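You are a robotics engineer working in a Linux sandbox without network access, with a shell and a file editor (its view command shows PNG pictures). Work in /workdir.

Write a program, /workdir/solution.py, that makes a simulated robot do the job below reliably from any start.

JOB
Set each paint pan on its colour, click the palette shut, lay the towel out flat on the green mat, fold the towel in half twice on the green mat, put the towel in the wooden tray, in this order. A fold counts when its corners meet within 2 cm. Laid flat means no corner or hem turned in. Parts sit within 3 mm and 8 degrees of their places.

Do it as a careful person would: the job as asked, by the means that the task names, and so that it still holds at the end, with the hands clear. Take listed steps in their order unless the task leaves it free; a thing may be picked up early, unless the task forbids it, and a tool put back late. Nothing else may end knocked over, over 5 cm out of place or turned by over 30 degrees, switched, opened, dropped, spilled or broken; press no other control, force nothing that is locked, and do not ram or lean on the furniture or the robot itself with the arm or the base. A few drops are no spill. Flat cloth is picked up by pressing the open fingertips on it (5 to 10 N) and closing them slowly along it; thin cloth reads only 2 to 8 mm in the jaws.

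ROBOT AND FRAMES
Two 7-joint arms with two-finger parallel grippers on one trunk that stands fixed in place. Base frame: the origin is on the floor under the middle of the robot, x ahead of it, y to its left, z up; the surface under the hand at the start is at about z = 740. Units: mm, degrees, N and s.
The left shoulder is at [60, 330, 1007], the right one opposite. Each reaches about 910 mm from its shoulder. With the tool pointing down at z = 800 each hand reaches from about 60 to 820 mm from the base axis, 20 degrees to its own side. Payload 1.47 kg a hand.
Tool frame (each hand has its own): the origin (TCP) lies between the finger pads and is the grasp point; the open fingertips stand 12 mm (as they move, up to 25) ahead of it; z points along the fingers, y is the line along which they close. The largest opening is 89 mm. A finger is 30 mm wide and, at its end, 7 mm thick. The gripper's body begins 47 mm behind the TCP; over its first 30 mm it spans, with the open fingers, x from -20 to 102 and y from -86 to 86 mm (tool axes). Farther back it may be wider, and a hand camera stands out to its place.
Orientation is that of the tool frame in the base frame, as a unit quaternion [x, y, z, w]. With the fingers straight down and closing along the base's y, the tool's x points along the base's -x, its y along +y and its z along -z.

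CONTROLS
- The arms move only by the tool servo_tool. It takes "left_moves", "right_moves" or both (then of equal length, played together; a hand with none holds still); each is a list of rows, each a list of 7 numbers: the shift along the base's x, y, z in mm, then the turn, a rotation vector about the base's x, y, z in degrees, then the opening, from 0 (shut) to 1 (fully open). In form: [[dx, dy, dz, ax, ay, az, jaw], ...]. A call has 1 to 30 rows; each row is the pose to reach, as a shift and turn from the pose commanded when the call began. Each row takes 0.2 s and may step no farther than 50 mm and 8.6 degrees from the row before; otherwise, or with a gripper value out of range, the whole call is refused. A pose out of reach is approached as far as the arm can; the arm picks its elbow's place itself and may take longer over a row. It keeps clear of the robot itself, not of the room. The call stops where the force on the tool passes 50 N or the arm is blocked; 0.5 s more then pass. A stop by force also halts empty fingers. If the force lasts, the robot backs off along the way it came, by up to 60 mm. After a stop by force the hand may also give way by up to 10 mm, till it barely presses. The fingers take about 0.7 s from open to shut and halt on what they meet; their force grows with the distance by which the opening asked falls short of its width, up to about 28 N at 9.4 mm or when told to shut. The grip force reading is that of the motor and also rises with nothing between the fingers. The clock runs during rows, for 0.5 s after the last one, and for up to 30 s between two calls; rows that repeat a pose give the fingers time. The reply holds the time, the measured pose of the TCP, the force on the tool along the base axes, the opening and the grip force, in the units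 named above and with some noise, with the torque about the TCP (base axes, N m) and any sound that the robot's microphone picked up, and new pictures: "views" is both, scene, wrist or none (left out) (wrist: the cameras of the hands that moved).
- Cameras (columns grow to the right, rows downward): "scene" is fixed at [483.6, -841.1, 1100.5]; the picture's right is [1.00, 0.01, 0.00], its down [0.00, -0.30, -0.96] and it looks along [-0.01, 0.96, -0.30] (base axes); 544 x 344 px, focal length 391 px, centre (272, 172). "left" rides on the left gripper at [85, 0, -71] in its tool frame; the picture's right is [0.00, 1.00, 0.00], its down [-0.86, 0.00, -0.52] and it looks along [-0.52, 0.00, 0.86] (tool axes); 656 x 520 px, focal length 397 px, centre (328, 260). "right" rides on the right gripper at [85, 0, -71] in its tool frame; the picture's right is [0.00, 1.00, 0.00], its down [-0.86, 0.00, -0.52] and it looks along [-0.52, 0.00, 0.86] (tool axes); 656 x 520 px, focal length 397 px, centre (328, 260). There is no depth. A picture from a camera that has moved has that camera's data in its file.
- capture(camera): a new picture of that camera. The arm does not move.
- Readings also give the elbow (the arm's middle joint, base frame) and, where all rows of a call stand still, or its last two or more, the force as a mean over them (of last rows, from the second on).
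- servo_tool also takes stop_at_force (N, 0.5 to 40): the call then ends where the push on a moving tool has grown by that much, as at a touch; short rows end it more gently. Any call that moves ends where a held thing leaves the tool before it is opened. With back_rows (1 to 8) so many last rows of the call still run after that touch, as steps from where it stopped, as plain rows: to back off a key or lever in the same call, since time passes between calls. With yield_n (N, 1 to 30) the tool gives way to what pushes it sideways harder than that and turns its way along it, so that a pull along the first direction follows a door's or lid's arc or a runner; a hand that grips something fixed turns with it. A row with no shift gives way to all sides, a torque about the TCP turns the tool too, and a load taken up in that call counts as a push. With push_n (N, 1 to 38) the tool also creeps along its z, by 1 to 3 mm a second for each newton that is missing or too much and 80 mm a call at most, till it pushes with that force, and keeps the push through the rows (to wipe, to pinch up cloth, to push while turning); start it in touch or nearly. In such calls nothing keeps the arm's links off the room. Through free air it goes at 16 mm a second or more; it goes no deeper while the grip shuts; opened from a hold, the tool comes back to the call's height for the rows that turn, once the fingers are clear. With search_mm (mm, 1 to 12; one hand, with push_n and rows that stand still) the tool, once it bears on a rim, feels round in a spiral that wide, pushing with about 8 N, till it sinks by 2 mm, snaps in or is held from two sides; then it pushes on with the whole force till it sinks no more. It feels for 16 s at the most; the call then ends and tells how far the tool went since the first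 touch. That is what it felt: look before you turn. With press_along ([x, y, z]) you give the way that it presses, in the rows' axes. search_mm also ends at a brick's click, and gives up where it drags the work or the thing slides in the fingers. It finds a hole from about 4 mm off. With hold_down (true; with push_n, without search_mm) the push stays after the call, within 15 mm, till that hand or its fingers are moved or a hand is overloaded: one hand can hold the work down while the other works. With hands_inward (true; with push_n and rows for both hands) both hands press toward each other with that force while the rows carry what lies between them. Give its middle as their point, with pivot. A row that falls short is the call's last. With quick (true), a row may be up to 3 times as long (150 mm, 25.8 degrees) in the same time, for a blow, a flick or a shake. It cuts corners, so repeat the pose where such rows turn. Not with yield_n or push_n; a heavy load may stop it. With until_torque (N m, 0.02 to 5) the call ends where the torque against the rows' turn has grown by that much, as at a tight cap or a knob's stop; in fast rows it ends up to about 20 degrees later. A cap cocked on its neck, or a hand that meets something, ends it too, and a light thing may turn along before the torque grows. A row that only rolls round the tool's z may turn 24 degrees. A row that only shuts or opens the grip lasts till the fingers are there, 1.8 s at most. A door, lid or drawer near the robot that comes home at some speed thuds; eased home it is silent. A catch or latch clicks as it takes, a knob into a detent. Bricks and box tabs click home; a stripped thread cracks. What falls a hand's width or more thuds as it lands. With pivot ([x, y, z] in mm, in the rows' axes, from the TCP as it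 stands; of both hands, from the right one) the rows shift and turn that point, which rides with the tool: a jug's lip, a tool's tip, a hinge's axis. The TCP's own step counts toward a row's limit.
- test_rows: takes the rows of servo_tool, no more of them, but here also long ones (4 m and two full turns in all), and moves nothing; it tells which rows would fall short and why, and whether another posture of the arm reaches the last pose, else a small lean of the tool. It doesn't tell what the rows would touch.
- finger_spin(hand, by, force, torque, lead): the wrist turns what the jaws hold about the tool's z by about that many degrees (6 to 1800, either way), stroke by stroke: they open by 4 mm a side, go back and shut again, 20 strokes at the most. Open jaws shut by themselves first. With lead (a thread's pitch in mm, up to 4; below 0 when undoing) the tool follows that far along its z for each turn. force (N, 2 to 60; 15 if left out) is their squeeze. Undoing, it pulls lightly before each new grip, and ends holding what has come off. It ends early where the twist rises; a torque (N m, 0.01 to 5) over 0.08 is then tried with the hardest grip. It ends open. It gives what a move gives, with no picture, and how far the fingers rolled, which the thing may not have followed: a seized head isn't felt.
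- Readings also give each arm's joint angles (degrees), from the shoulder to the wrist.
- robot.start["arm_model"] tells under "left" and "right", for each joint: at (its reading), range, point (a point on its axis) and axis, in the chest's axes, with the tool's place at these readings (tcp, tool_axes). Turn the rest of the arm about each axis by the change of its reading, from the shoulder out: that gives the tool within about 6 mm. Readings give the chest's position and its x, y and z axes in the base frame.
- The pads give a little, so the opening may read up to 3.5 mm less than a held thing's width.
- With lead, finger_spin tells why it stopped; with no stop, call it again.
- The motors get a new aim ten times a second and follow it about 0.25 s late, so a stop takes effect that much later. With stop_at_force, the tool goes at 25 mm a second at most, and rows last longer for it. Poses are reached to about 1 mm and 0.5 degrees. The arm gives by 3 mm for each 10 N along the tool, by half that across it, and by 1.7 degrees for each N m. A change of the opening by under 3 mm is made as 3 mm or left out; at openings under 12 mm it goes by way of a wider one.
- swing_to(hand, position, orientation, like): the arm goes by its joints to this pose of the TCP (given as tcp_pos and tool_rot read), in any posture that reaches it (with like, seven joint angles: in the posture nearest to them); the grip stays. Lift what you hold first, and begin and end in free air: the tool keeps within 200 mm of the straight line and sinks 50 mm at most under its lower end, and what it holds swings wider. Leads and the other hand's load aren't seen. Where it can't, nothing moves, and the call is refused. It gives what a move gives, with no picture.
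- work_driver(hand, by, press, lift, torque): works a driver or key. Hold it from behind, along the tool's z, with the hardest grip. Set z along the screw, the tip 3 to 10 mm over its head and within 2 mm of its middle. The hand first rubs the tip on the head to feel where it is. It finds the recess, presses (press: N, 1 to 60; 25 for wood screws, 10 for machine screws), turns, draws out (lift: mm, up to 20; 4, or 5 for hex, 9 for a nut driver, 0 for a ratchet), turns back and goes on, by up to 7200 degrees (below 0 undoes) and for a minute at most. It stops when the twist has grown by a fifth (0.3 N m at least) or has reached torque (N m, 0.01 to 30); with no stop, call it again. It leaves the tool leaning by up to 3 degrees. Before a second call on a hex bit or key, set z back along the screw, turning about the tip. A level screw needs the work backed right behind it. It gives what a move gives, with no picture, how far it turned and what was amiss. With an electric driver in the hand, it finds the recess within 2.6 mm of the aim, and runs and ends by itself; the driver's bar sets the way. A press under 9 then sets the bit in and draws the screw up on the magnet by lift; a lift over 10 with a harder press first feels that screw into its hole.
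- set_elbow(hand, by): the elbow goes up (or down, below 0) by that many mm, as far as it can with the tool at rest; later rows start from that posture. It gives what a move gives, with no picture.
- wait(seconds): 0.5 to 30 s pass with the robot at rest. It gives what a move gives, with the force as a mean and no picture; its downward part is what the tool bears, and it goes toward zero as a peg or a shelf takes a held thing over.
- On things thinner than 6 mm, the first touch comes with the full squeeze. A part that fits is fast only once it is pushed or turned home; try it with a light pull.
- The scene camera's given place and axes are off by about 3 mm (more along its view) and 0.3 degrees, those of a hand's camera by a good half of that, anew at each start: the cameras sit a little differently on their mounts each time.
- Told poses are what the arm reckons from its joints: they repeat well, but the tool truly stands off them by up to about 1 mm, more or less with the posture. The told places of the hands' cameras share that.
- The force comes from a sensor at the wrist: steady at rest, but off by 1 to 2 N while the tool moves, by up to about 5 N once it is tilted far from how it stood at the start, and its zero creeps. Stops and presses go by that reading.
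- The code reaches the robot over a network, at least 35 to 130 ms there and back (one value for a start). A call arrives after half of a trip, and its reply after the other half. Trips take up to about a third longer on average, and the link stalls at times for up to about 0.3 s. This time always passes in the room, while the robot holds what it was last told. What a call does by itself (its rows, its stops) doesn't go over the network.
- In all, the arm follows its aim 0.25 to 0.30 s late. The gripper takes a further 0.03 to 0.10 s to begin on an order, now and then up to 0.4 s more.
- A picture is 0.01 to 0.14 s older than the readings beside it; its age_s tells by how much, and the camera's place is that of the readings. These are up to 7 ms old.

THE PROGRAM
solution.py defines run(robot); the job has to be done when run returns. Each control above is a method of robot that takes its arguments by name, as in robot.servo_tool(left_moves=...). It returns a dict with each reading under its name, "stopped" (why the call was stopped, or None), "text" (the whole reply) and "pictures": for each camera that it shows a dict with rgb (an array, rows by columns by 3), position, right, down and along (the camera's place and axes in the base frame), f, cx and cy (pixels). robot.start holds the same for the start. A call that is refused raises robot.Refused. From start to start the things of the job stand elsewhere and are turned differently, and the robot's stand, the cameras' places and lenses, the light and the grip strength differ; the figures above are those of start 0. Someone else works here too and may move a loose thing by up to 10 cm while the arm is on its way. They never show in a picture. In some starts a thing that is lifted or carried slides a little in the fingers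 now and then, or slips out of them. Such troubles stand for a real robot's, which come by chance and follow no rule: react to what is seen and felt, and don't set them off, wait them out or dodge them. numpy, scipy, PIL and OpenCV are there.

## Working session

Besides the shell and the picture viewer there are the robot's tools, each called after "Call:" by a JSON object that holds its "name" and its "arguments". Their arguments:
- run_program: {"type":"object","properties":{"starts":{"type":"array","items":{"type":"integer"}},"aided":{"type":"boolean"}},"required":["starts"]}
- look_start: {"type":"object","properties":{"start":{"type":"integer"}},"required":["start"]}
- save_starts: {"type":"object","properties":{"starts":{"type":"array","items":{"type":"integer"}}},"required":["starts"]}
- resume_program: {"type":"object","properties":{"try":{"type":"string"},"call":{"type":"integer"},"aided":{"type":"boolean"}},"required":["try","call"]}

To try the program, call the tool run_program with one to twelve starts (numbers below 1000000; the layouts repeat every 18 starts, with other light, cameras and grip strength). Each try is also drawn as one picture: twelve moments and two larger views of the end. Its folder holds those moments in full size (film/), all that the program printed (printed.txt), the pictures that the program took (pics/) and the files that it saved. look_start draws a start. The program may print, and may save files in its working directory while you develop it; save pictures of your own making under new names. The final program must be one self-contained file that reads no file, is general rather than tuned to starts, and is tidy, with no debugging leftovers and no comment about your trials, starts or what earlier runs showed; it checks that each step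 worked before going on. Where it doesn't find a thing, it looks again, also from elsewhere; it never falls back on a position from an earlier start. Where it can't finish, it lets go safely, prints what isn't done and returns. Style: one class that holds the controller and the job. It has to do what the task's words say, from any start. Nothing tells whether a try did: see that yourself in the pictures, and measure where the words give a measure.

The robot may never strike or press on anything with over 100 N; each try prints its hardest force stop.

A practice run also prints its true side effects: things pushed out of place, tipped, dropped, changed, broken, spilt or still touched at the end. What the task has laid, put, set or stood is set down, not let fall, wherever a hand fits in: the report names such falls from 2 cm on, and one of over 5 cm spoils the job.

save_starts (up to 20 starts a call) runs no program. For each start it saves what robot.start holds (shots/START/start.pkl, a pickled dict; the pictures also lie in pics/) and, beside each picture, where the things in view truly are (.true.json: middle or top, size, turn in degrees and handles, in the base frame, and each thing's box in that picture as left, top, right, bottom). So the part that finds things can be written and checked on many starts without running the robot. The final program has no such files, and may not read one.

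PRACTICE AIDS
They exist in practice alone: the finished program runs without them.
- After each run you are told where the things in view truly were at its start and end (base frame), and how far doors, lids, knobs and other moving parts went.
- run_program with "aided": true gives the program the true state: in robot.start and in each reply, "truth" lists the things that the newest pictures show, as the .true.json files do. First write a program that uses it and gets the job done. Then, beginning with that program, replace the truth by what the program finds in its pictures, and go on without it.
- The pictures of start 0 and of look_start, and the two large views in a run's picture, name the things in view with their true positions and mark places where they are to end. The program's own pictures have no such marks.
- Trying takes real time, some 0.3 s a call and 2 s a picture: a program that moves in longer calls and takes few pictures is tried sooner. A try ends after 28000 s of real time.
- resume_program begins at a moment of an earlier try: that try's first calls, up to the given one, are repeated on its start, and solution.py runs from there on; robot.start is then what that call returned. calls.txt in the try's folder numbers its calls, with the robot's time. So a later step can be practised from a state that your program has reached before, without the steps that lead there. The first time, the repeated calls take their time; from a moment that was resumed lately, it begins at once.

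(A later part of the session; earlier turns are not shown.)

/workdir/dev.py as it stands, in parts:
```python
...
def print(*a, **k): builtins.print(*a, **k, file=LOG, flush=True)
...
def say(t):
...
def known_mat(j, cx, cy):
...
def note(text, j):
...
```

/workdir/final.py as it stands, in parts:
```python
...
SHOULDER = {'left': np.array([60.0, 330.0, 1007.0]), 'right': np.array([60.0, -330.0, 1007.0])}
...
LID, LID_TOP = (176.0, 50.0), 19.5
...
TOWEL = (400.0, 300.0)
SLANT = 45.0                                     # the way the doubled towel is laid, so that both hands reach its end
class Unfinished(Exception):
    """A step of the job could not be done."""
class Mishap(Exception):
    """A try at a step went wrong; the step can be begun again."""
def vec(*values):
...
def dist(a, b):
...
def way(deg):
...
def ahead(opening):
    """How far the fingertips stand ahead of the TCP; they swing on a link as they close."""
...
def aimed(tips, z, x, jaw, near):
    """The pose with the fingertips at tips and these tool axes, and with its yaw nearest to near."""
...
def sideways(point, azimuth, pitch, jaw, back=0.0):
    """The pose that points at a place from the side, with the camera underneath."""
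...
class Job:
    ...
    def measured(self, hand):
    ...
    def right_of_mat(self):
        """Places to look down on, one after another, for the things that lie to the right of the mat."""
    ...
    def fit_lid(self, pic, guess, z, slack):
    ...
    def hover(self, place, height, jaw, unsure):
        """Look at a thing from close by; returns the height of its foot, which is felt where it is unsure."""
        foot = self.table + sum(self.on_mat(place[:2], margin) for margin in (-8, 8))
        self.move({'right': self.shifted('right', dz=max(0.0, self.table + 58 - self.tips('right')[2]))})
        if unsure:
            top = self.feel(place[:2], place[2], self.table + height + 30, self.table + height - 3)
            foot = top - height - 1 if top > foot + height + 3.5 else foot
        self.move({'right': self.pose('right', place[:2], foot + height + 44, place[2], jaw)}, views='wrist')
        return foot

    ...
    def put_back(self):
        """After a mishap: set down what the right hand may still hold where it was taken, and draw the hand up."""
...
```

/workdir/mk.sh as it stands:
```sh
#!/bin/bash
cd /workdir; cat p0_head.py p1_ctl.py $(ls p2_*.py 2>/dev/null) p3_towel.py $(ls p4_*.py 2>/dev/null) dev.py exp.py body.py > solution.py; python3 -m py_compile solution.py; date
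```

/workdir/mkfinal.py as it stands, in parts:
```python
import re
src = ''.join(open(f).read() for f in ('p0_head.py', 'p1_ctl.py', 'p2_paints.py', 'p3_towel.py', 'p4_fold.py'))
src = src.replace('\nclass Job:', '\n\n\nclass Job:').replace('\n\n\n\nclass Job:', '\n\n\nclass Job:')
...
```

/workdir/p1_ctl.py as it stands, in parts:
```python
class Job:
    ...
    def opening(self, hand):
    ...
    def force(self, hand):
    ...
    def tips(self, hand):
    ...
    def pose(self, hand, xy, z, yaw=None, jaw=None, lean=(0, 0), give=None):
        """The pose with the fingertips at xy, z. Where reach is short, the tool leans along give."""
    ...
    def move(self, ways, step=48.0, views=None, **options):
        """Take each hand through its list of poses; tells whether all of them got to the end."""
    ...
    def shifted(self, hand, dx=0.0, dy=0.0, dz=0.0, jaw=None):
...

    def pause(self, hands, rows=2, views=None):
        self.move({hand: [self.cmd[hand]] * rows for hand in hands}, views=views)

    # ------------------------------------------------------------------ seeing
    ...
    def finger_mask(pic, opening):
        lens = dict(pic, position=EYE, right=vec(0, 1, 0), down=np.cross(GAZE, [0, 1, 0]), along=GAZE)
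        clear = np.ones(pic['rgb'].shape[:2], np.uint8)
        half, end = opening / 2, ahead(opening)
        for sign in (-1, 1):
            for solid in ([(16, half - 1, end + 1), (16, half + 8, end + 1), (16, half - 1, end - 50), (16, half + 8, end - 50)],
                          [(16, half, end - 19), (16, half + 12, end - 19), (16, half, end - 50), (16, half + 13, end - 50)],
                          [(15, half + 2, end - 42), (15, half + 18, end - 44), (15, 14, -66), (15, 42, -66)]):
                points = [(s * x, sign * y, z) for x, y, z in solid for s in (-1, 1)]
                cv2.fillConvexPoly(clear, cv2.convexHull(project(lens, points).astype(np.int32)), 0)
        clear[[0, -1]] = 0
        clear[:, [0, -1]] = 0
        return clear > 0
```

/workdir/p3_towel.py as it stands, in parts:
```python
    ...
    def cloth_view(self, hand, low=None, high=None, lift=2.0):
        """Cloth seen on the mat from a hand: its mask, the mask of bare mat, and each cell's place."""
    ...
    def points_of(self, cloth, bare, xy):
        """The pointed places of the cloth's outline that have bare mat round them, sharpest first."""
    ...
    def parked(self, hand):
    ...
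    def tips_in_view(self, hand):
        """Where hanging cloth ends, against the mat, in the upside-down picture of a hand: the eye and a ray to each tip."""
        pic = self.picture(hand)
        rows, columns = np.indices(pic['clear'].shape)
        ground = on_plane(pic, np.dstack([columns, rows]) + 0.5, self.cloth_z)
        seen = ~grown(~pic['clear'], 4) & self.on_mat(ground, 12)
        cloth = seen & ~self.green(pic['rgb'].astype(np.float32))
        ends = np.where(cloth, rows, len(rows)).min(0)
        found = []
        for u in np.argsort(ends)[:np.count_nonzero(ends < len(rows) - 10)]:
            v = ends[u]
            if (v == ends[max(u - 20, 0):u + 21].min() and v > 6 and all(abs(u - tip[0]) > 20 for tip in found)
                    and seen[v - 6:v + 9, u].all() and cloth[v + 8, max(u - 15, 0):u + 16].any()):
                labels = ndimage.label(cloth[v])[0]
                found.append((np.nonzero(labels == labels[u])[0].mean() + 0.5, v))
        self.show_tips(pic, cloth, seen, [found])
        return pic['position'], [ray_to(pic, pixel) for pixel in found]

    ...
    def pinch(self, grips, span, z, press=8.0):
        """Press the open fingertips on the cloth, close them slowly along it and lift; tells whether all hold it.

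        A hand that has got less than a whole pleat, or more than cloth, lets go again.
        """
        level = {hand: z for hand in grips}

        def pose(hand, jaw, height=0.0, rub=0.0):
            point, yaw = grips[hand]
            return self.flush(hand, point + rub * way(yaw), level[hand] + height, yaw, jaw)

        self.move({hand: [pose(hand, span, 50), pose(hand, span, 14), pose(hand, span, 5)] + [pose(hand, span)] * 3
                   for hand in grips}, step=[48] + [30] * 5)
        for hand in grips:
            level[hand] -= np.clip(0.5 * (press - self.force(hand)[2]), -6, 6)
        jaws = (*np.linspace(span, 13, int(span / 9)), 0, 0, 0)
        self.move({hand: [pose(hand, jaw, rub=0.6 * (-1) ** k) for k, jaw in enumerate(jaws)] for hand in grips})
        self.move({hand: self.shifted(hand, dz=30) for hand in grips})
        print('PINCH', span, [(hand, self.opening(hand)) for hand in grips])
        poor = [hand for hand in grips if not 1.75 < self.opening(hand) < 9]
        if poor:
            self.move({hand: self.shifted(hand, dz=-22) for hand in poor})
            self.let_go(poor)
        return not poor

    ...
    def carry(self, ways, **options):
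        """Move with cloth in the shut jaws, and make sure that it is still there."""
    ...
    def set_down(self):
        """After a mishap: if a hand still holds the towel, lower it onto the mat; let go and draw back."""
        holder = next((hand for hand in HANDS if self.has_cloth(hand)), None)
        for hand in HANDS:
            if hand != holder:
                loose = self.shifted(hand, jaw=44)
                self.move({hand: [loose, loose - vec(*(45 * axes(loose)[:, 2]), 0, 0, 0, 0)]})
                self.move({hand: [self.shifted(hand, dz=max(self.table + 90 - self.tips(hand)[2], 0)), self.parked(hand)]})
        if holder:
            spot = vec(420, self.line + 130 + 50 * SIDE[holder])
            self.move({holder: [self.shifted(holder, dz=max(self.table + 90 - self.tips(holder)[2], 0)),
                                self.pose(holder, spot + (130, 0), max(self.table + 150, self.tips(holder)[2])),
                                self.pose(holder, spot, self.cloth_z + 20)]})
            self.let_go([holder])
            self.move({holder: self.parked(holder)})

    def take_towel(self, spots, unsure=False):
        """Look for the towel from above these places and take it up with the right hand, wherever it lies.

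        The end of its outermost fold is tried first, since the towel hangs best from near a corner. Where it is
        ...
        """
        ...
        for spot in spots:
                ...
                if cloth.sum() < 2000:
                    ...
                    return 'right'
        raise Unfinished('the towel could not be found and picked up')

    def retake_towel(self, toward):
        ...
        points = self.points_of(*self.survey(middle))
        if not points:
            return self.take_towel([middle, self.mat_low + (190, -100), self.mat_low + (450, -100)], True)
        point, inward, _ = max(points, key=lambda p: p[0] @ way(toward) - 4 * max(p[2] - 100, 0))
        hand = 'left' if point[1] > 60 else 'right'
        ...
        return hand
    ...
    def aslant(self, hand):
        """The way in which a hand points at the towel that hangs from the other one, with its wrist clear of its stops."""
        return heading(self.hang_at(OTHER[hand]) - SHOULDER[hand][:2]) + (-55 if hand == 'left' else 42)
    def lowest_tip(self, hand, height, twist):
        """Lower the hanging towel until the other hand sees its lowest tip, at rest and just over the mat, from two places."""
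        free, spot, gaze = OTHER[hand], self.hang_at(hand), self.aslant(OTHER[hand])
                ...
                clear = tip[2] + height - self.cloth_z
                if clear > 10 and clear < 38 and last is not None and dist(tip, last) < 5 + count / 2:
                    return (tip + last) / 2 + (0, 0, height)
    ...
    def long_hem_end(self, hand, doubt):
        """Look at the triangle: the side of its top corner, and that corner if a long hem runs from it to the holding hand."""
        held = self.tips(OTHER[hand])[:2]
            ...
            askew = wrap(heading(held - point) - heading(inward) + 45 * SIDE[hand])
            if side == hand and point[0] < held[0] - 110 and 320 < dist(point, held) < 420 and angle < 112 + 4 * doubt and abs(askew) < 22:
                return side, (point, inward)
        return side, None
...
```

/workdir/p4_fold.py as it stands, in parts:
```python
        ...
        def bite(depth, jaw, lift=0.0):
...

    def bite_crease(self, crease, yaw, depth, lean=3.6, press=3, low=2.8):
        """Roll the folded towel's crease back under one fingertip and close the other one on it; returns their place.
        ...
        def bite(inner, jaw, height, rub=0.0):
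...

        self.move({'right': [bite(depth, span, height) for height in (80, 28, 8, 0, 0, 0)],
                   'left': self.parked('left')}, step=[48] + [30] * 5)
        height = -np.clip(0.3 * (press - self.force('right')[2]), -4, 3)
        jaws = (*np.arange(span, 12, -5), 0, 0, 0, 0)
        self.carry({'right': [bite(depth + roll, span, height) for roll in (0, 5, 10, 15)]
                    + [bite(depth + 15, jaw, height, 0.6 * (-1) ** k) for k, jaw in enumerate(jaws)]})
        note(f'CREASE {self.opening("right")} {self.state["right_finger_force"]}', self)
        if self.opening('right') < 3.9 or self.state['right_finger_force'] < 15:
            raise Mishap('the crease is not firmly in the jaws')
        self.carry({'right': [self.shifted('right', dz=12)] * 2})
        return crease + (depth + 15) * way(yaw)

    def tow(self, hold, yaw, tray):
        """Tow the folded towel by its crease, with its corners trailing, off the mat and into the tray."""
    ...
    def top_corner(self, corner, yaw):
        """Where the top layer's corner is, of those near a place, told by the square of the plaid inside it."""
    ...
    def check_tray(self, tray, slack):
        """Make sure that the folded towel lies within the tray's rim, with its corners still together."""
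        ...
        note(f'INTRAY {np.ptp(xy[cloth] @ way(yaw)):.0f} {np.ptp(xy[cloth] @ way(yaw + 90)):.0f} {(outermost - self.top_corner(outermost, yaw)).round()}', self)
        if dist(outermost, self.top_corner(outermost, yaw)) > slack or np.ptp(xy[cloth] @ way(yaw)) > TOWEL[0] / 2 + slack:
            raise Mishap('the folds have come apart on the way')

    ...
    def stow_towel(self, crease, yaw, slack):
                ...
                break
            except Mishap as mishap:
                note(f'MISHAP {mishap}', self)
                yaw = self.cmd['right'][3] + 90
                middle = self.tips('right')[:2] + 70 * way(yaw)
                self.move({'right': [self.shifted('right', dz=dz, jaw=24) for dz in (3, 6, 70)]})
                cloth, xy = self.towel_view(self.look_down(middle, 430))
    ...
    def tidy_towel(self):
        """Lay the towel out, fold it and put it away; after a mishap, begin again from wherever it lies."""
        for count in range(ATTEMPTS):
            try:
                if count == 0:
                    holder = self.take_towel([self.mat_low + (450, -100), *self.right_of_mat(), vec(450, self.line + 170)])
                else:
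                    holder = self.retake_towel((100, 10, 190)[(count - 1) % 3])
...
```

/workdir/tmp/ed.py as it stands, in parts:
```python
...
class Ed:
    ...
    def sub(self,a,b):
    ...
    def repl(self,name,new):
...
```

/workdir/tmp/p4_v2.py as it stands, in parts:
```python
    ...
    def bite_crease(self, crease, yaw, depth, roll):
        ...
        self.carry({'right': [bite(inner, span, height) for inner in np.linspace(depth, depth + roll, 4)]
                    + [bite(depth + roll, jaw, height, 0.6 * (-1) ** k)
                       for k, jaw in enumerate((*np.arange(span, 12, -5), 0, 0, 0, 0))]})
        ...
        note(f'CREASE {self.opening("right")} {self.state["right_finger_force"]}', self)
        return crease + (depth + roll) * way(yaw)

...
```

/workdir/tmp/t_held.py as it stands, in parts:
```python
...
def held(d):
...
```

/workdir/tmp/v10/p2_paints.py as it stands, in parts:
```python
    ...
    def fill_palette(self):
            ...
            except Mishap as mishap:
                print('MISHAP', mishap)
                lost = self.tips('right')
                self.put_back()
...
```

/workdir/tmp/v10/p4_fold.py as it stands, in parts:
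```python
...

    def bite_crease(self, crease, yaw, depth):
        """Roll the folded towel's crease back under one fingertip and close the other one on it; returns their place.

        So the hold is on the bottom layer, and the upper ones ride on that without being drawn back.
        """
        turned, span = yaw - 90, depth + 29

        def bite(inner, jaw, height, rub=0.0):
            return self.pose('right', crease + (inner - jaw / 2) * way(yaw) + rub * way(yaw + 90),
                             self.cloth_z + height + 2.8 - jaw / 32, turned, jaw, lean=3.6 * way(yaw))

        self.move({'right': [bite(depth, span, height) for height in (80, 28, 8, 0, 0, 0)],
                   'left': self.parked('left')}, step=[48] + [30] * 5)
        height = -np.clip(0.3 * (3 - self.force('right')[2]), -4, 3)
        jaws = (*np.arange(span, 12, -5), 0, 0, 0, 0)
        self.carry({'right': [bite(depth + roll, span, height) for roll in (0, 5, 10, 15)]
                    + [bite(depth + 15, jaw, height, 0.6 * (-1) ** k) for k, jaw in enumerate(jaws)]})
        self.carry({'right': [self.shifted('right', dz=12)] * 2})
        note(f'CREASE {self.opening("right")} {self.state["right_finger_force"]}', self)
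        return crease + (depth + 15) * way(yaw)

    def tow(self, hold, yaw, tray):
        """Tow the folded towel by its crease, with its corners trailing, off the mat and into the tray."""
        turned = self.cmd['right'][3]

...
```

```bash
cd /workdir && grep -n 'packet\|^\[84\|^\[85' runs/091_start122/log.txt | cut -c1-200; python3 - <<'E'
import sys; sys.path.insert(0,'tmp')
from ed import Ed
e=Ed('p3_towel.py')
e.sub("if not 1.75 < self.opening(hand) < 9]","if self.opening(hand) <= 1.75]")
e.sub("A hand that has got less than a whole pleat, or more than cloth, lets go again.","A hand that has got less than a whole pleat lets go again.")
e=Ed('p4_fold.py')
e.sub("self.opening('right') < 3.9 or","self.opening('right') < 4.15 or")
e.sub("lean=3.6, press=3, low=2.8):","lean=3.6, press=3, low=2.8, pre=None, roll=15):")
e.sub("""        self.move({'right': [bite(depth, span, height) for height in (80, 28, 8, 0, 0, 0)],
""","""        if pre is not None:
            self.move({'right': [bite(pre, span, height) for height in (80, 28, 8, -2, -2, -2)]}, step=[48] + [30] * 5)
            self.move({'right': bite(pre, span, 20)})
        self.move({'right': [bite(depth, span, height) for height in (80 if pre is None else 20, 20, 8, 0, 0, 0)],
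""")
e.sub("[bite(depth + roll, span, height) for roll in (0, 5, 10, 15)]","[bite(depth + r, span, height) for r in np.linspace(0, roll, 4)]")
e.sub("[bite(depth + 15, jaw,","[bite(depth + roll, jaw,")
e.sub("crease + (depth + 15) * way(yaw)","crease + (depth + roll) * way(yaw)")
E
cat > body.py <<'E'
ATTEMPTS = 3
def run(robot):
    j = Job(robot); known_mat(j, 540, 155); j.grey = vec(-0.02, -0.04); j.beyond = vec(105, 58)
    yaw = 46.7
    crease = vec(447.3, 156.8) + (47 / 2 - 18 + ahead(47) * np.radians(3.6)) * way(yaw)
    builtins.print(crease)
    try: hold = j.bite_crease(crease, yaw, **VARIANT)
    except Mishap as m: note(f'{m}', j); return
    j.tow(hold, yaw, vec(369, -300, 90))
    try: j.check_tray(vec(369, -300, 90), 17)
    except Mishap as m: note(f'{m}', j)
VARIANT = dict(depth=18, pre=1)
E
./mk.sh; tail -3 runs/091_start122/calls.txt | cut -c1-300; sed -n 84,86p runs/091_start122/calls.txt | cut -c1-600
```

```text
154:packet 46.76239013671875 203.01762369401212 154.64177762210645 30558
157:[84 servo t=225.9 +1.6 real 3] r 396 -293.6 1065.6 -0 31 -0.2 88.5 F[0.5,-0.2,-1.3] g0 q[28,-55,-14,152,-25,53,27]
160:[85 servo t=229.9 +4.0 real 8] l 420 499.3 1052.9 -0.1 -0.2 0.1 88.8 F[-0.4,0.1,-0.1] g0 q[25,-22,-41,118,-15,78,-11] r 447.3 156.8 770.3 -43.3 3 2.9 47.7 F[0.3,-0.1,4.1] g1 q[44,40,8,93,-9,41,100
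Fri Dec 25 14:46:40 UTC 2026
89 240.5 s servo_tool
90 242.5 s servo_tool
91 244.2 s servo_tool
84 225.9 s servo_tool
85 229.9 s servo_tool
86 233.5 s servo_tool
```

Call:
{"name": "resume_program", "arguments": {"try": "091_start122", "call": 84, "aided": true}}

```text
start 122: the program ran to its end; ended at 237 s after 4 calls; force stops 0; side effects: paint towel is still touched; picture: runs/094_start122/film.png
truly, at the start (base frame, mm): pocket palette middle [518.0, -254.0, 745.0], turned -90.0 degrees; paint pan middle [538.0, -436.0, 747.0], turned -94.0 degrees; paint pan middle [679.0, -160.0, 747.0], turned -93.0 degrees; paint pan middle [651.0, -273.0, 747.0], turned 43.0 degrees; paint pan middle [595.0, -305.0, 747.0], turned -64.0 degrees; paint pan middle [597.0, -244.0, 747.0], turned -77.0 degrees; paint pan middle [629.0, -179.0, 747.0], turned -51.0 degrees; paint pan middle [640.0, -360.0, 747.0], turned 148.0 degrees; palette lid middle [676.0, -438.0, 750.0], turned -176.0 degrees; towel middle [804.0, -269.0, 758.0], its own corners [[811.0, -218.0, 754.0], [871.0, -366.0, 741.0], [807.0, -297.0, 772.0], [712.0, -158.0, 741.0]], 26% lying open; green mat top [540.0, 155.0, 742.0], turned 90.0 degrees; cloth tray top [368.0, -300.0, 745.0], turned -90.0 degrees; wooden tray middle [368.0, -300.0, 752.0], turned -90.0 degrees
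truly, at the end (base frame, mm): pocket palette middle [518.0, -254.0, 745.0], turned -90.0 degrees; paint pan middle [538.0, -436.0, 747.0], turned -94.0 degrees; paint pan middle [674.0, -154.0, 747.0], turned -90.0 degrees; paint pan middle [651.0, -273.0, 747.0], turned 43.0 degrees; paint pan middle [595.0, -305.0, 747.0], turned -64.0 degrees; paint pan middle [597.0, -244.0, 747.0], turned -77.0 degrees; paint pan middle [629.0, -179.0, 747.0], turned -51.0 degrees; paint pan middle [640.0, -360.0, 747.0], turned 148.0 degrees; palette lid middle [676.0, -438.0, 750.0], turned -176.0 degrees; towel middle [526.0, 247.0, 746.0], its own corners [[530.0, 357.0, 748.0], [546.0, 363.0, 743.0], [547.0, 362.0, 745.0], [542.0, 357.0, 746.0]], 25% lying open; green mat top [540.0, 155.0, 742.0], turned 90.0 degrees; cloth tray top [368.0, -300.0, 745.0], turned -90.0 degrees; fabric stamp middle [292.0, 515.0, 766.0], turned -76.0 degrees
[452.06425364 161.85570316]
4 CREASE 2.4 3.5 
4 the crease is not firmly in the jaws
```

```bash
cd /workdir && cat runs/094_start122/log.txt | sed 's/q\[[^]]*\]//g' | cut -c1-200; ls runs/094_start122/film | tail -3
```

```text
[1 servo t=229.9 +4.0 real 7] r 435.2 145 767.7 -43.2 2.6 2.9 47.7 F[-1.1,-0.8,4.7] g1 
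[2 servo t=230.8 +0.9 real 2] r 435.7 143.8 786.4 -43.2 2.7 2.9 47.1 F[0.3,0.2,0.1] g0 
[3 servo t=233.6 +2.8 real 6] l 419.2 500.4 1052 -0 0.2 0 88.8 F[-0.5,0.1,-0.3] g0  r 448.1 157.8 770 -43.2 3 3.2 47.7 F[0.5,-0.1,4.1] g0 
[4 servo t=237.2 +3.6 real 14] r 473 183.8 770.6 -43.3 2.8 2.8 2.4 F[0.1,-0.9,3.1] g4 
NOTE 4 CREASE 2.4 3.5 
NOTE 4 the crease is not firmly in the jaws 
09_186s.png
10_213s.png
11_237s.png
```

```bash
cd /workdir && sed -i 's/^VARIANT = .*/VARIANT = dict(depth=18, lean=7, press=6)/' body.py && ./mk.sh
```

```text
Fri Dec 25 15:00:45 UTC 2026
```

Call:
{"name": "resume_program", "arguments": {"try": "091_start122", "call": 84, "aided": true}}

```text
start 122: the program ran to its end; ended at 234 s after 2 calls; force stops 0; side effects: paint towel is still touched; picture: runs/095_start122/film.png
truly, at the start (base frame, mm): pocket palette middle [518.0, -254.0, 745.0], turned -90.0 degrees; paint pan middle [538.0, -436.0, 747.0], turned -94.0 degrees; paint pan middle [679.0, -160.0, 747.0], turned -93.0 degrees; paint pan middle [651.0, -273.0, 747.0], turned 43.0 degrees; paint pan middle [595.0, -305.0, 747.0], turned -64.0 degrees; paint pan middle [597.0, -244.0, 747.0], turned -77.0 degrees; paint pan middle [629.0, -179.0, 747.0], turned -51.0 degrees; paint pan middle [640.0, -360.0, 747.0], turned 148.0 degrees; palette lid middle [676.0, -438.0, 750.0], turned -176.0 degrees; towel middle [804.0, -269.0, 758.0], its own corners [[811.0, -218.0, 754.0], [871.0, -366.0, 741.0], [807.0, -297.0, 772.0], [712.0, -158.0, 741.0]], 26% lying open; green mat top [540.0, 155.0, 742.0], turned 90.0 degrees; cloth tray top [368.0, -300.0, 745.0], turned -90.0 degrees; wooden tray middle [368.0, -300.0, 752.0], turned -90.0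 degrees
truly, at the end (base frame, mm): pocket palette middle [518.0, -254.0, 745.0], turned -90.0 degrees; paint pan middle [538.0, -436.0, 747.0], turned -94.0 degrees; paint pan middle [674.0, -154.0, 747.0], turned -90.0 degrees; paint pan middle [651.0, -273.0, 747.0], turned 43.0 degrees; paint pan middle [595.0, -305.0, 747.0], turned -64.0 degrees; paint pan middle [597.0, -244.0, 747.0], turned -77.0 degrees; paint pan middle [629.0, -179.0, 747.0], turned -51.0 degrees; paint pan middle [640.0, -360.0, 747.0], turned 148.0 degrees; palette lid middle [676.0, -438.0, 750.0], turned -176.0 degrees; towel middle [526.0, 245.0, 746.0], its own corners [[531.0, 358.0, 747.0], [541.0, 362.0, 743.0], [543.0, 361.0, 745.0], [537.0, 356.0, 746.0]], 25% lying open; green mat top [540.0, 155.0, 742.0], turned 90.0 degrees; cloth tray top [368.0, -300.0, 745.0], turned -90.0 degrees; fabric stamp middle [292.0, 515.0, 766.0], turned -76.0 degrees; stamp holder middle [375.0, 615.0, 750.0], turned -90.0 degrees; fabric stamp middle [292.0, 580.0, 766.0], turned -83.0 degrees; folded t-shirt middle [559.0, 612.0, 771.0], turned -89.0 degrees
[452.06425364 161.85570316]
2 CREASE 6.3 5.0 
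2 the crease is not firmly in the jaws
```

```bash
cd /workdir && head -3 runs/095_start122/log.txt | sed 's/q\[[^]]*\]//g' | cut -c1-200; sed -i 's/^VARIANT = .*/VARIANT = dict(depth=25, roll=22)/' body.py && ./mk.sh
```

```text
[1 servo t=229.9 +4.0 real 10] l 419.7 499.8 1051.9 -0.1 0.5 -0.1 88.8 F[-0.2,0.0,0.0] g0  r 446.8 156.3 769.6 -43.3 5.1 5.4 47.7 F[-0.2,-0.7,6.1] g1 
[2 servo t=233.5 +3.6 real 22] r 472.6 183.5 770.3 -43.4 5 5.3 6.3 F[0.5,-1.3,2.5] g5 
NOTE 2 CREASE 6.3 5.0 
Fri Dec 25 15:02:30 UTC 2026
```

Call:
{"name": "resume_program", "arguments": {"try": "091_start122", "call": 84, "aided": true}}

```text
start 122: the program ran to its end; ended at 234 s after 2 calls; force stops 0; side effects: paint towel is still touched; picture: runs/096_start122/film.png
truly, at the start (base frame, mm): pocket palette middle [518.0, -254.0, 745.0], turned -90.0 degrees; paint pan middle [538.0, -436.0, 747.0], turned -94.0 degrees; paint pan middle [679.0, -160.0, 747.0], turned -93.0 degrees; paint pan middle [651.0, -273.0, 747.0], turned 43.0 degrees; paint pan middle [595.0, -305.0, 747.0], turned -64.0 degrees; paint pan middle [597.0, -244.0, 747.0], turned -77.0 degrees; paint pan middle [629.0, -179.0, 747.0], turned -51.0 degrees; paint pan middle [640.0, -360.0, 747.0], turned 148.0 degrees; palette lid middle [676.0, -438.0, 750.0], turned -176.0 degrees; towel middle [804.0, -269.0, 758.0], its own corners [[811.0, -218.0, 754.0], [871.0, -366.0, 741.0], [807.0, -297.0, 772.0], [712.0, -158.0, 741.0]], 26% lying open; green mat top [540.0, 155.0, 742.0], turned 90.0 degrees; cloth tray top [368.0, -300.0, 745.0], turned -90.0 degrees; wooden tray middle [368.0, -300.0, 752.0], turned -90.0 degrees
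truly, at the end (base frame, mm): pocket palette middle [518.0, -254.0, 745.0], turned -90.0 degrees; paint pan middle [538.0, -436.0, 747.0], turned -94.0 degrees; paint pan middle [674.0, -154.0, 747.0], turned -90.0 degrees; paint pan middle [651.0, -273.0, 747.0], turned 43.0 degrees; paint pan middle [595.0, -305.0, 747.0], turned -64.0 degrees; paint pan middle [597.0, -244.0, 747.0], turned -77.0 degrees; paint pan middle [629.0, -179.0, 747.0], turned -51.0 degrees; paint pan middle [640.0, -360.0, 747.0], turned 148.0 degrees; palette lid middle [676.0, -438.0, 750.0], turned -176.0 degrees; towel middle [539.0, 253.0, 746.0], its own corners [[549.0, 363.0, 747.0], [558.0, 369.0, 743.0], [560.0, 368.0, 745.0], [554.0, 362.0, 746.0]], 25% lying open; green mat top [540.0, 155.0, 742.0], turned 90.0 degrees; cloth tray top [368.0, -300.0, 745.0], turned -90.0 degrees; fabric stamp middle [292.0, 515.0, 766.0], turned -76.0 degrees; stamp holder middle [375.0, 615.0, 750.0], turned -90.0 degrees; fabric stamp middle [292.0, 580.0, 766.0], turned -83.0 degrees; folded t-shirt middle [559.0, 612.0, 771.0], turned -89.0 degrees
[452.06425364 161.85570316]
2 CREASE 3.6 7.9 
2 the crease is not firmly in the jaws
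```

```bash
cd /workdir && head -3 runs/096_start122/log.txt | sed 's/q\[[^]]*\]//g' | cut -c1-200
```

```text
[1 servo t=229.9 +4.0 real 8] l 419.6 499.8 1052 -0 0.2 -0.2 88.8 F[-0.4,0.1,-0.3] g0  r 449.6 159 767.3 -43.4 2.7 3 54.3 F[0.0,0.4,2.4] g0 
[2 servo t=233.9 +4.0 real 25] r 483.1 194.8 770.9 -43.6 2.9 3 3.6 F[-0.7,-1.0,4.2] g8 
NOTE 2 CREASE 3.6 7.9 
```

```bash
cd /workdir && python3 - <<'E'
import sys; sys.path.insert(0,'tmp')
from ed import Ed
e=Ed('p4_fold.py')
e.sub("pre=None, roll=15):","pre=None, roll=15, again=8):")
e.sub("""        note(f'CREASE {self.opening("right")} {self.state["right_finger_force"]}', self)
""","""        note(f'CREASE {self.opening("right")} {self.state["right_finger_force"]}', self)
        if self.state['right_finger_force'] < 15:
            self.carry({'right': [bite(depth + roll, jaw, height - 1.5) for jaw in (0, again, 0, 0, 0)]})
            note(f'AGAIN {self.opening("right")} {self.state["right_finger_force"]}', self)
""")
E
sed -i 's/^VARIANT = .*/VARIANT = dict(depth=18, lean=7, press=6, again=7)/' body.py && ./mk.sh
```

```text
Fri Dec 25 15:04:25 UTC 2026
```

Call:
{"name": "resume_program", "arguments": {"try": "091_start122", "call": 84, "aided": true}}

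```text
start 122: the program ran to its end; ended at 235 s after 3 calls; force stops 0; side effects: paint towel is still touched; picture: runs/097_start122/film.png
truly, at the start (base frame, mm): pocket palette middle [518.0, -254.0, 745.0], turned -90.0 degrees; paint pan middle [538.0, -436.0, 747.0], turned -94.0 degrees; paint pan middle [679.0, -160.0, 747.0], turned -93.0 degrees; paint pan middle [651.0, -273.0, 747.0], turned 43.0 degrees; paint pan middle [595.0, -305.0, 747.0], turned -64.0 degrees; paint pan middle [597.0, -244.0, 747.0], turned -77.0 degrees; paint pan middle [629.0, -179.0, 747.0], turned -51.0 degrees; paint pan middle [640.0, -360.0, 747.0], turned 148.0 degrees; palette lid middle [676.0, -438.0, 750.0], turned -176.0 degrees; towel middle [804.0, -269.0, 758.0], its own corners [[811.0, -218.0, 754.0], [871.0, -366.0, 741.0], [807.0, -297.0, 772.0], [712.0, -158.0, 741.0]], 26% lying open; green mat top [540.0, 155.0, 742.0], turned 90.0 degrees; cloth tray top [368.0, -300.0, 745.0], turned -90.0 degrees; wooden tray middle [368.0, -300.0, 752.0], turned -90.0 degrees
truly, at the end (base frame, mm): pocket palette middle [518.0, -254.0, 745.0], turned -90.0 degrees; paint pan middle [538.0, -436.0, 747.0], turned -94.0 degrees; paint pan middle [674.0, -154.0, 747.0], turned -90.0 degrees; paint pan middle [651.0, -273.0, 747.0], turned 43.0 degrees; paint pan middle [595.0, -305.0, 747.0], turned -64.0 degrees; paint pan middle [597.0, -244.0, 747.0], turned -77.0 degrees; paint pan middle [629.0, -179.0, 747.0], turned -51.0 degrees; paint pan middle [640.0, -360.0, 747.0], turned 148.0 degrees; palette lid middle [676.0, -438.0, 750.0], turned -176.0 degrees; towel middle [530.0, 243.0, 746.0], its own corners [[541.0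, 352.0, 748.0], [549.0, 361.0, 743.0], [550.0, 360.0, 745.0], [546.0, 350.0, 747.0]], 25% lying open; green mat top [540.0, 155.0, 742.0], turned 90.0 degrees; cloth tray top [368.0, -300.0, 745.0], turned -90.0 degrees; fabric stamp middle [292.0, 515.0, 766.0], turned -76.0 degrees; stamp holder middle [375.0, 615.0, 750.0], turned -90.0 degrees; fabric stamp middle [292.0, 580.0, 766.0], turned -83.0 degrees; folded t-shirt middle [559.0, 612.0, 771.0], turned -89.0 degrees
[452.06425364 161.85570316]
2 CREASE 6.0 6.0 
3 AGAIN 3.6 26.5 
3 the crease is not firmly in the jaws
```

```bash
cd /workdir && head -7 runs/097_start122/log.txt | sed 's/q\[[^]]*\]//g' | cut -c1-200
```

```text
[1 servo t=229.9 +4.0 real 7] l 419.3 500 1052.3 -0 0.5 -0.2 88.8 F[-0.3,0.1,-0.2] g0  r 446.6 155.9 769.7 -43.4 5 5.4 47.7 F[-0.6,-1.1,6.1] g1 
[2 servo t=233.5 +3.6 real 18] r 472.3 183.9 770.1 -43.3 5.2 5.3 6 F[0.2,-1.0,2.8] g6 
NOTE 2 CREASE 6.0 6.0 
[3 servo t=235.1 +1.6 real 8] r 472.3 184.1 769.9 -43.3 5.3 5.2 3.6 F[-1.0,-0.9,4.0] g26 
NOTE 3 AGAIN 3.6 26.5 
NOTE 3 the crease is not firmly in the jaws 
```

```bash
cd /workdir && python3 - <<'E'
import sys; sys.path.insert(0,'tmp')
from ed import Ed
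e=Ed('p4_fold.py')
e.repl('bite_crease','''
    def bite_crease(self, crease, yaw, depth):
        """Roll the folded towel's crease back under one fingertip and close the other one on it; returns their place.

        All four layers have to be in the jaws, or the upper ones are drawn back when the towel is towed.
        """
        turned, span = yaw - 90, depth + 29

        def bite(inner, jaw, height, rub=0.0):
            return self.pose('right', crease + (inner - jaw / 2) * way(yaw) + rub * way(yaw + 90),
                             self.cloth_z + height + 2.8 - jaw / 32, turned, jaw, lean=3.6 * way(yaw))

        self.move({'right': [bite(depth, span, height) for height in (80, 28, 8, 0, 0, 0)],
                   'left': self.parked('left')}, step=[48] + [30] * 5)
        height = -np.clip(0.3 * (3 - self.force('right')[2]), -4, 3)
        jaws = (*np.arange(span, 12, -5), 0, 0, 0, 0)
        self.carry({'right': [bite(depth + roll, span, height) for roll in (0, 5, 10, 15)]
                    + [bite(depth + 15, jaw, height, 0.6 * (-1) ** k) for k, jaw in enumerate(jaws)]})
        note(f'CREASE {self.opening("right")} {self.state["right_finger_force"]}', self)
        if not getattr(self, 'lax', 0) and (self.opening('right') < 4.15 or self.state['right_finger_force'] < 15):
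            raise Mishap('the crease is not firmly in the jaws')
        self.carry({'right': [self.shifted('right', dz=12)] * 2})
        return crease + (depth + 15) * way(yaw)
''')
e.sub("for count in range(ATTEMPTS):","for count in range(getattr(self, 'first', 0), ATTEMPTS):")
E
cat > body.py <<'E'
ATTEMPTS = 3
def run(robot):
    j = Job(robot); known_mat(j, 540, 155); j.grey = vec(-0.02, -0.04); j.beyond = vec(105, 58); j.lax = 1
    yaw = 46.7
    crease = vec(447.3, 156.8) + (47 / 2 - 18 + ahead(47) * np.radians(3.6)) * way(yaw)
    try:
        j.tow(j.bite_crease(crease, yaw, 18), yaw, vec(369, -300, 90))
        j.check_tray(vec(369, -300, 90), 0)
    except Mishap as m: note(f'{m}', j); j.set_down()
    j.lax = 0; j.first = 1
    try: j.tidy_towel()
    except Exception as e: say(f'Stopped {e}')
    note(f'END {j.done}', j)
E
./mk.sh
```

```text
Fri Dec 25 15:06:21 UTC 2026
```

Call:
{"name": "resume_program", "arguments": {"try": "091_start122", "call": 84, "aided": true}}

```text
start 122: the program ran to its end; ended at 564 s after 129 calls; force stops 0; side effects: none; picture: runs/098_start122/film.png
truly, at the start (base frame, mm): pocket palette middle [518.0, -254.0, 745.0], turned -90.0 degrees; paint pan middle [538.0, -436.0, 747.0], turned -94.0 degrees; paint pan middle [679.0, -160.0, 747.0], turned -93.0 degrees; paint pan middle [651.0, -273.0, 747.0], turned 43.0 degrees; paint pan middle [595.0, -305.0, 747.0], turned -64.0 degrees; paint pan middle [597.0, -244.0, 747.0], turned -77.0 degrees; paint pan middle [629.0, -179.0, 747.0], turned -51.0 degrees; paint pan middle [640.0, -360.0, 747.0], turned 148.0 degrees; palette lid middle [676.0, -438.0, 750.0], turned -176.0 degrees; towel middle [804.0, -269.0, 758.0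], its own corners [[811.0, -218.0, 754.0], [871.0, -366.0, 741.0], [807.0, -297.0, 772.0], [712.0, -158.0, 741.0]], 26% lying open; green mat top [540.0, 155.0, 742.0], turned 90.0 degrees; cloth tray top [368.0, -300.0, 745.0], turned -90.0 degrees; wooden tray middle [368.0, -300.0, 752.0], turned -90.0 degrees
truly, at the end (base frame, mm): pocket palette middle [518.0, -254.0, 745.0], turned -90.0 degrees; paint pan middle [538.0, -436.0, 747.0], turned -94.0 degrees; paint pan middle [674.0, -154.0, 747.0], turned -90.0 degrees; paint pan middle [651.0, -273.0, 747.0], turned 43.0 degrees; paint pan middle [595.0, -305.0, 747.0], turned -64.0 degrees; paint pan middle [597.0, -244.0, 747.0], turned -77.0 degrees; paint pan middle [629.0, -179.0, 747.0], turned -51.0 degrees; paint pan middle [640.0, -360.0, 747.0], turned 148.0 degrees; palette lid middle [676.0, -438.0, 750.0], turned -176.0 degrees; towel middle [366.0, -292.0, 748.0], its own corners [[295.0, -201.0, 750.0], [298.0, -196.0, 746.0], [301.0, -201.0, 748.0], [296.0, -197.0, 749.0]], 27% lying open; green mat top [540.0, 155.0, 742.0], turned 90.0 degrees; cloth tray top [368.0, -300.0, 745.0], turned -90.0 degrees; wooden tray middle [368.0, -300.0, 752.0], turned -90.0 degrees; fabric stamp middle [292.0, 515.0, 766.0], turned -76.0 degrees; stamp holder middle [375.0, 615.0, 750.0], turned -90.0 degrees; fabric stamp middle [292.0, 580.0, 766.0], turned -83.0 degrees
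2 CREASE 2.4 26.9 
7 INTRAY 213 153 [ 9. 27.] [18, 4, 32, 20, 32, 21]
7 the folds have come apart on the way [18, 4, 32, 20, 32, 21]
33 TIP [552. 187. 776.] L 262 tw 0 [34, 217, 237, 19, 44, 229]
35 BITE left 2.7 [34, 217, 237, 19, 44, 229]
40 TRI right top left [] [23, 249, 258, 23, 30, 240]
48 TIP [515.  74. 766.] L 413 tw 0 [132, 229, 268, 185, 68, 379]
50 BITE right 2.1 [132, 229, 268, 185, 68, 379]
57 TRI left top left [(231, -7, 94, 356)] [248, 248, 261, 364, 116, 404]
67 TIP [565. 152. 773.] L 491 tw 0 [265, 150, 255, 389, 145, 493]
69 BITE left 1.5 [265, 150, 255, 389, 145, 493]
77 TRI left top left [(157, -14, 100, 342), (216, 8, 102, 270)] [276, 247, 391, 352, 155, 480]
89 HEM 335.645 [273, 274, 386, 367, 143, 468]
92 sides [363. 241. 399. 254.] 18 [214, 221, 395, 337, 389, 457]
95 sides [393. 199. 396. 307.] 35 [207, 292, 393, 381, 465, 452]
98 sides [398. 192. 398. 307.] 38 [210, 291, 394, 381, 464, 455]
101 sides [394. 294. 395. 291.] 10 [294, 293, 391, 381, 475, 495]
104 sides [393. 295. 394. 294.] 6 [295, 292, 391, 387, 479, 496]
104 FLAT [295, 292, 391, 387, 479, 496]
120 MEET [[537.0, 355.0], [538.0, 356.0], [534.0, 352.0]] 5 [9, 7, 13, 3, 9, 5]
120 FOLDED [9, 7, 13, 3, 9, 5]
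123 CREASE 4.8 26.7 [9, 7, 13, 3, 9, 5]
128 INTRAY 198 153 [0. 2.] [4, 6, 7, 6, 6, 4]
128 END 4 [4, 6, 7, 6, 6, 4]
```

```bash
cd /workdir && python3 - <<'E'
import sys; sys.path.insert(0,'tmp')
from ed import Ed
e=Ed('p4_fold.py')
e.sub("""        if not getattr(self, 'lax', 0) and (self.opening('right') < 4.15 or self.state['right_finger_force'] < 15):""","""        if self.opening('right') < 4.15 or self.state['right_finger_force'] < 15:""")
e.sub("range(getattr(self, 'first', 0), ATTEMPTS)","range(ATTEMPTS)")
e.sub("""            except Mishap as mishap:
                note(f'MISHAP {mishap}', self)
                self.done, trouble = 2, mishap
                self.set_down()
""","""            except (Mishap, ValueError, cv2.error) as mishap:
                note(f'MISHAP {mishap}', self)
                self.done, trouble = 2, mishap
                with suppress(Mishap):
                    self.set_down()
""")
e.sub("""        if dist(outermost, self.top_corner(outermost, yaw)) > slack or np.ptp(xy[cloth] @ way(yaw)) > TOWEL[0] / 2 + slack:
""","""        if dist(outermost, self.top_corner(outermost, yaw)) > slack:
""")
e.sub("""                    holder = self.take_towel([self.mat_low + (450, -100), *self.right_of_mat(), vec(450, self.line + 170)])
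""","""                    holder = self.take_towel([self.mat_low + (450, -100), *self.right_of_mat()])
""")
e=Ed('p3_towel.py')
e.sub("raise Unfinished('the towel could not be found and picked up')","raise Mishap('the towel could not be found and picked up')")
e.sub("""        if not points:
            return self.take_towel([middle, self.mat_low + (190, -100), self.mat_low + (450, -100)], True)
""","""        if not points or not len(self.plaid):
            return self.take_towel([middle, self.mat_low + (190, -100), *self.right_of_mat()], True)
""")
e.sub('''        """Where hanging cloth ends, against the mat, in the upside-down picture of a hand: the eye and a ray to each tip."""''',
'''        """Where hanging cloth ends in a hand's upside-down picture of the mat: the eye and a ray to each tip."""''')
e.sub('''        """Lower the hanging towel until the other hand sees its lowest tip, at rest and just over the mat, from two places."""''',
'''        """Lower the hanging towel until the other hand sees, from two places, its lowest tip at rest over the mat."""''')
e.sub('''        """The way in which a hand points at the towel that hangs from the other one, with its wrist clear of its stops."""''',
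'''        """The way in which a hand points at the towel in the other one, with its wrist clear of its stops."""''')
e.sub('''        """Look at the triangle: the side of its top corner, and that corner if a long hem runs from it to the holding hand."""''',
'''        """The side of the triangle's top corner, and that corner if a long hem runs from it to the holding hand."""''')
e.sub("""            if side == hand and point[0] < held[0] - 110 and 320 < dist(point, held) < 420 and angle < 112 + 4 * doubt and abs(askew) < 22:
""","""            if (side == hand and point[0] < held[0] - 110 and 320 < dist(point, held) < 420
                    and angle < 112 + 4 * doubt and abs(askew) < 22):
""")
e.sub("if clear > 10 and clear < 38 and","if 10 < clear < 38 and")
e.sub("""                self.move({hand: [self.shifted(hand, dz=max(self.table + 90 - self.tips(hand)[2], 0)), self.parked(hand)]})
""","""                self.move({hand: [self.raised(hand, 90), self.parked(hand)]})
""")
e.sub("""            self.move({holder: [self.shifted(holder, dz=max(self.table + 90 - self.tips(holder)[2], 0)),
""","""            self.move({holder: [self.raised(holder, 90),
""")
e=Ed('p1_ctl.py')
e.sub("""    def pause(self, hands, rows=2, views=None):
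        self.move({hand: [self.cmd[hand]] * rows for hand in hands}, views=views)
""","""    def raised(self, hand, height):
        \"\"\"The pose straight above the present one that has the fingertips at least this high over the table.\"\"\"
        return self.shifted(hand, dz=max(0.0, self.table + height - self.tips(hand)[2]))
""")
e.sub("""            for solid in ([(16, half - 1, end + 1), (16, half + 8, end + 1), (16, half - 1, end - 50), (16, half + 8, end - 50)],
                          [(16, half, end - 19), (16, half + 12, end - 19), (16, half, end - 50), (16, half + 13, end - 50)],
                          [(15, half + 2, end - 42), (15, half + 18, end - 44), (15, 14, -66), (15, 42, -66)]):
                points = [(s * x, sign * y, z) for x, y, z in solid for s in (-1, 1)]
""","""            for x, outline in (
                    (16, [(half - 1, end + 1), (half + 8, end + 1), (half - 1, end - 50), (half + 8, end - 50)]),
                    (16, [(half, end - 19), (half + 12, end - 19), (half, end - 50), (half + 13, end - 50)]),
                    (15, [(half + 2, end - 42), (half + 18, end - 44), (14, -66), (42, -66)])):
                points = [(s * x, sign * y, z) for y, z in outline for s in (-1, 1)]
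""")
e=Ed('p2_paints.py')
e.sub("self.move({'right': self.shifted('right', dz=max(0.0, self.table + 58 - self.tips('right')[2]))})","self.move({'right': self.raised('right', 58)})")
E
grep -n 'pause' p*.py; python3 mkfinal.py; python3 -m pyflakes final.py 2>/dev/null; awk 'length>120 {print FILENAME": "FNR": "length}' final.py | wc -l;  awk 'length>120 {print FNR": "$0}' final.py; python3 - <<'E'
import ast,re
src=open('/workdir/final.py').read(); t=ast.parse(src)
for n in ast.walk(t):
    if isinstance(n,ast.FunctionDef):
        if len(re.findall(r'\b'+n.name+r'\b',src))<2: print('unused def',n.name)
        st={x.id for x in ast.walk(n) if isinstance(x,ast.Name) and isinstance(x.ctx,ast.Store)}|{a.arg for a in n.args.args}
        ld={x.id for x in ast.walk(n) if isinstance(x,ast.Name) and isinstance(x.ctx,ast.Load)}
        if st-ld-{'_','self'}: print(n.name,st-ld-{'_','self'})
for n in t.body:
    if isinstance(n,ast.Assign):
        for x in ast.walk(n.targets[0]):
            if isinstance(x,ast.Name) and len(re.findall(r'\b'+x.id+r'\b',src))<2: print('unused const',x.id)
E
```

```text
1571 lines; []
7
733:             self.move({'right': [self.shifted('right', dz=high - top + 10), self.pose('right', spot, high, 15), rolled[0]]})
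775:             place, score = self.fit_lid(pic, beside, self.measured('right')[2] - ahead(LID[1]) + LID_TOP - 8, (7.0, 4.0))
1115:             found = [p for p in self.points_of(*self.cloth_view(hand, point - 130, point + 130)) if dist(p[0], point) < 70]
1128:         return vec(self.mat_low[0] + 295, max(edge + 190, 130) if hand == 'left' else np.clip(300, edge + 220, edge + 330))
1183:             path = [sideways(point, self.aslant(free), pitch, 80, back) for pitch, back in ((30, 130), (5, 90), (5, -5))]
1276:         farthest = min(SHOULDER['right'][0] + np.sqrt(800 ** 2 - (self.line - SHOULDER['right'][1]) ** 2) - right[0], 395)
1386:             return aimed(vec(*(base + run * along + side * across), self.cloth_z + height), inward, -down, 0, SLANT - 90)
unused def __init__
```

```bash
cd /workdir && python3 - <<'E'
import sys; sys.path.insert(0,'tmp')
from ed import Ed
e=Ed('p2_paints.py')
e.sub("""            self.move({'right': [self.shifted('right', dz=high - top + 10), self.pose('right', spot, high, 15), rolled[0]]})
""","""            self.move({'right': [self.shifted('right', dz=high - top + 10), self.pose('right', spot, high, 15),
                                 rolled[0]]})
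""")
e.sub("""            place, score = self.fit_lid(pic, beside, self.measured('right')[2] - ahead(LID[1]) + LID_TOP - 8, (7.0, 4.0))
""","""            top = self.measured('right')[2] - ahead(LID[1]) + LID_TOP - 8
            place, score = self.fit_lid(pic, beside, top, (7.0, 4.0))
""")
e.sub("""                print('MISHAP', mishap)
                lost""","""                say(f'Looking for the pans again: {mishap}.')
                lost""")
e.sub("""                print('MISHAP', mishap)
                self.put_back()""","""                say(f'Looking for the lid again: {mishap}.')
                self.put_back()""")
e=Ed('p3_towel.py')
e.sub("""            found = [p for p in self.points_of(*self.cloth_view(hand, point - 130, point + 130)) if dist(p[0], point) < 70]
""","""            found = self.points_of(*self.cloth_view(hand, point - 130, point + 130))
            found = [corner for corner in found if dist(corner[0], point) < 70]
""")
e.sub("""        return vec(self.mat_low[0] + 295, max(edge + 190, 130) if hand == 'left' else np.clip(300, edge + 220, edge + 330))
""","""        y = max(edge + 190, 130) if hand == 'left' else np.clip(300, edge + 220, edge + 330)
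        return vec(self.mat_low[0] + 295, y)
""")
e.sub("""            path = [sideways(point, self.aslant(free), pitch, 80, back) for pitch, back in ((30, 130), (5, 90), (5, -5))]
""","""            path = [sideways(point, self.aslant(free), pitch, 80, back)
                    for pitch, back in ((30, 130), (5, 90), (5, -5))]
""")
e.sub("""        farthest = min(SHOULDER['right'][0] + np.sqrt(800 ** 2 - (self.line - SHOULDER['right'][1]) ** 2) - right[0], 395)
""","""        x, y = right - SHOULDER['right'][:2]
        farthest = min(np.sqrt(800 ** 2 - y ** 2) - x, 395)
""")
e=Ed('p4_fold.py')
e.sub("""            return aimed(vec(*(base + run * along + side * across), self.cloth_z + height), inward, -down, 0, SLANT - 90)
""","""            tips = vec(*(base + run * along + side * across), self.cloth_z + height)
            return aimed(tips, inward, -down, 0, SLANT - 90)
""")
e.sub("""                note(f'MISHAP {mishap}', self)
                yaw =""","""                say(f'Looking for the crease again: {mishap}.')
                yaw =""")
e.sub("""                note(f'MISHAP {mishap}', self)
                self.done, trouble""","""                say(f'Looking for the towel again: {mishap}.')
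                self.done, trouble""")
E
python3 mkfinal.py; awk 'length>120' final.py | wc -l; sed -n '1,40p' final.py | head -5; sed -n '/def fold_towel/,$p' final.py; mkdir -p tmp/v11; cp p*.py final.py tmp/v11/
```

```text
1582 lines; []
0
"""Fill and shut a paint palette, then spread, fold and put away a towel."""
from contextlib import suppress

import cv2
import numpy as np
    def fold_towel(self, quad, slack):
        """Fold the flat towel twice and measure how its corners meet; returns the last crease and the towel's turn.

        The lowest corners are seen before they are covered, the outermost one is on the outline, and the top one
        is told by a square of the plaid, whose place was noted on the flat towel.
        """
        hems = np.array([unit(quad[1] - quad[2]), unit(quad[1] - quad[0])])
        self.beyond = hems @ (quad[1] - self.square_near(quad[1] - (100, 50) @ hems))
        start = vec(420, np.clip(self.mat_low[1] + 125, 60, 140))
        self.fold_lengthwise(quad, start)
        self.hand_over(start)
        lowest = self.fold_across()
        cloth, _, xy = self.survey(placed(vec(*lowest, SLANT), (-100, -75)))
        crease, yaw = self.crease_of(xy[cloth], SLANT, 16)
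        corners = [lowest, max(xy[cloth], key=lambda p: p @ way(yaw + 45)), self.top_corner(lowest, yaw)]
        if max(dist(a, b) for a in corners for b in corners) > slack:
            raise Mishap('the corners of the folds do not meet')
        return crease, yaw

    def stow_towel(self, crease, yaw, slack):
        """Take the folded towel into the tray; where it slips out, take its crease again."""
        tray = self.locate_tray()
        for depth in (18, 20, 22, 24):
            try:
                self.tow(self.bite_crease(crease, yaw, depth), yaw, tray)
                break
            except Mishap as mishap:
                print(f'Looking for the crease again: {mishap}.')
                yaw = self.cmd['right'][3] + 90
                middle = self.tips('right')[:2] + 70 * way(yaw)
                self.move({'right': [self.shifted('right', dz=dz, jaw=24) for dz in (3, 6, 70)]})
                cloth, xy = self.towel_view(self.look_down(middle, 430))
                crease, yaw = self.crease_of(xy[cloth], yaw, 35)
                run = (crease - tray[:2]) @ way(tray[2])
                if run < -70:
                    break
                if abs(run - TRAY[0] / 2) < 45:
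                    raise
        self.check_tray(tray, slack)

    def tidy_towel(self):
        """Lay the towel out, fold it and put it away; after a mishap, begin again from wherever it lies."""
        for count in range(8):
            try:
                if count == 0:
                    holder = self.take_towel([self.mat_low + (450, -100), *self.right_of_mat()])
                else:
                    holder = self.retake_towel((100, 10, 190)[(count - 1) % 3])
                quad = self.lay_out(holder)
                self.done = 3
                slack = 14 + 0.6 * count
                crease, yaw = self.fold_towel(quad, slack)
                self.done = 4
                return self.stow_towel(crease, yaw, slack + 3)
            except (Mishap, ValueError, cv2.error) as mishap:
                print(f'Looking for the towel again: {mishap}.')
                self.done, trouble = 2, mishap
                with suppress(Mishap):
                    self.set_down()
        raise Unfinished(trouble)

    # ------------------------------------------------------------------ the whole job

    def work(self):
        """Take the steps in their order; where one cannot be done, let go and tell what is left."""
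        try:
            self.find_mat()
            self.fill_palette()
            self.done = 1
            self.shut_palette()
            self.done = 2
            self.tidy_towel()
        except Exception as trouble:
            print(f'Stopped: {trouble}. Not done: {"; ".join(STEPS[self.done:])}.')
            with suppress(Mishap):
                self.put_back() if self.done < 2 else self.set_down()


def run(robot):
    Job(robot).work()
```

```bash
cd /workdir && cp final.py solution.py
```

```text
(no output)
```

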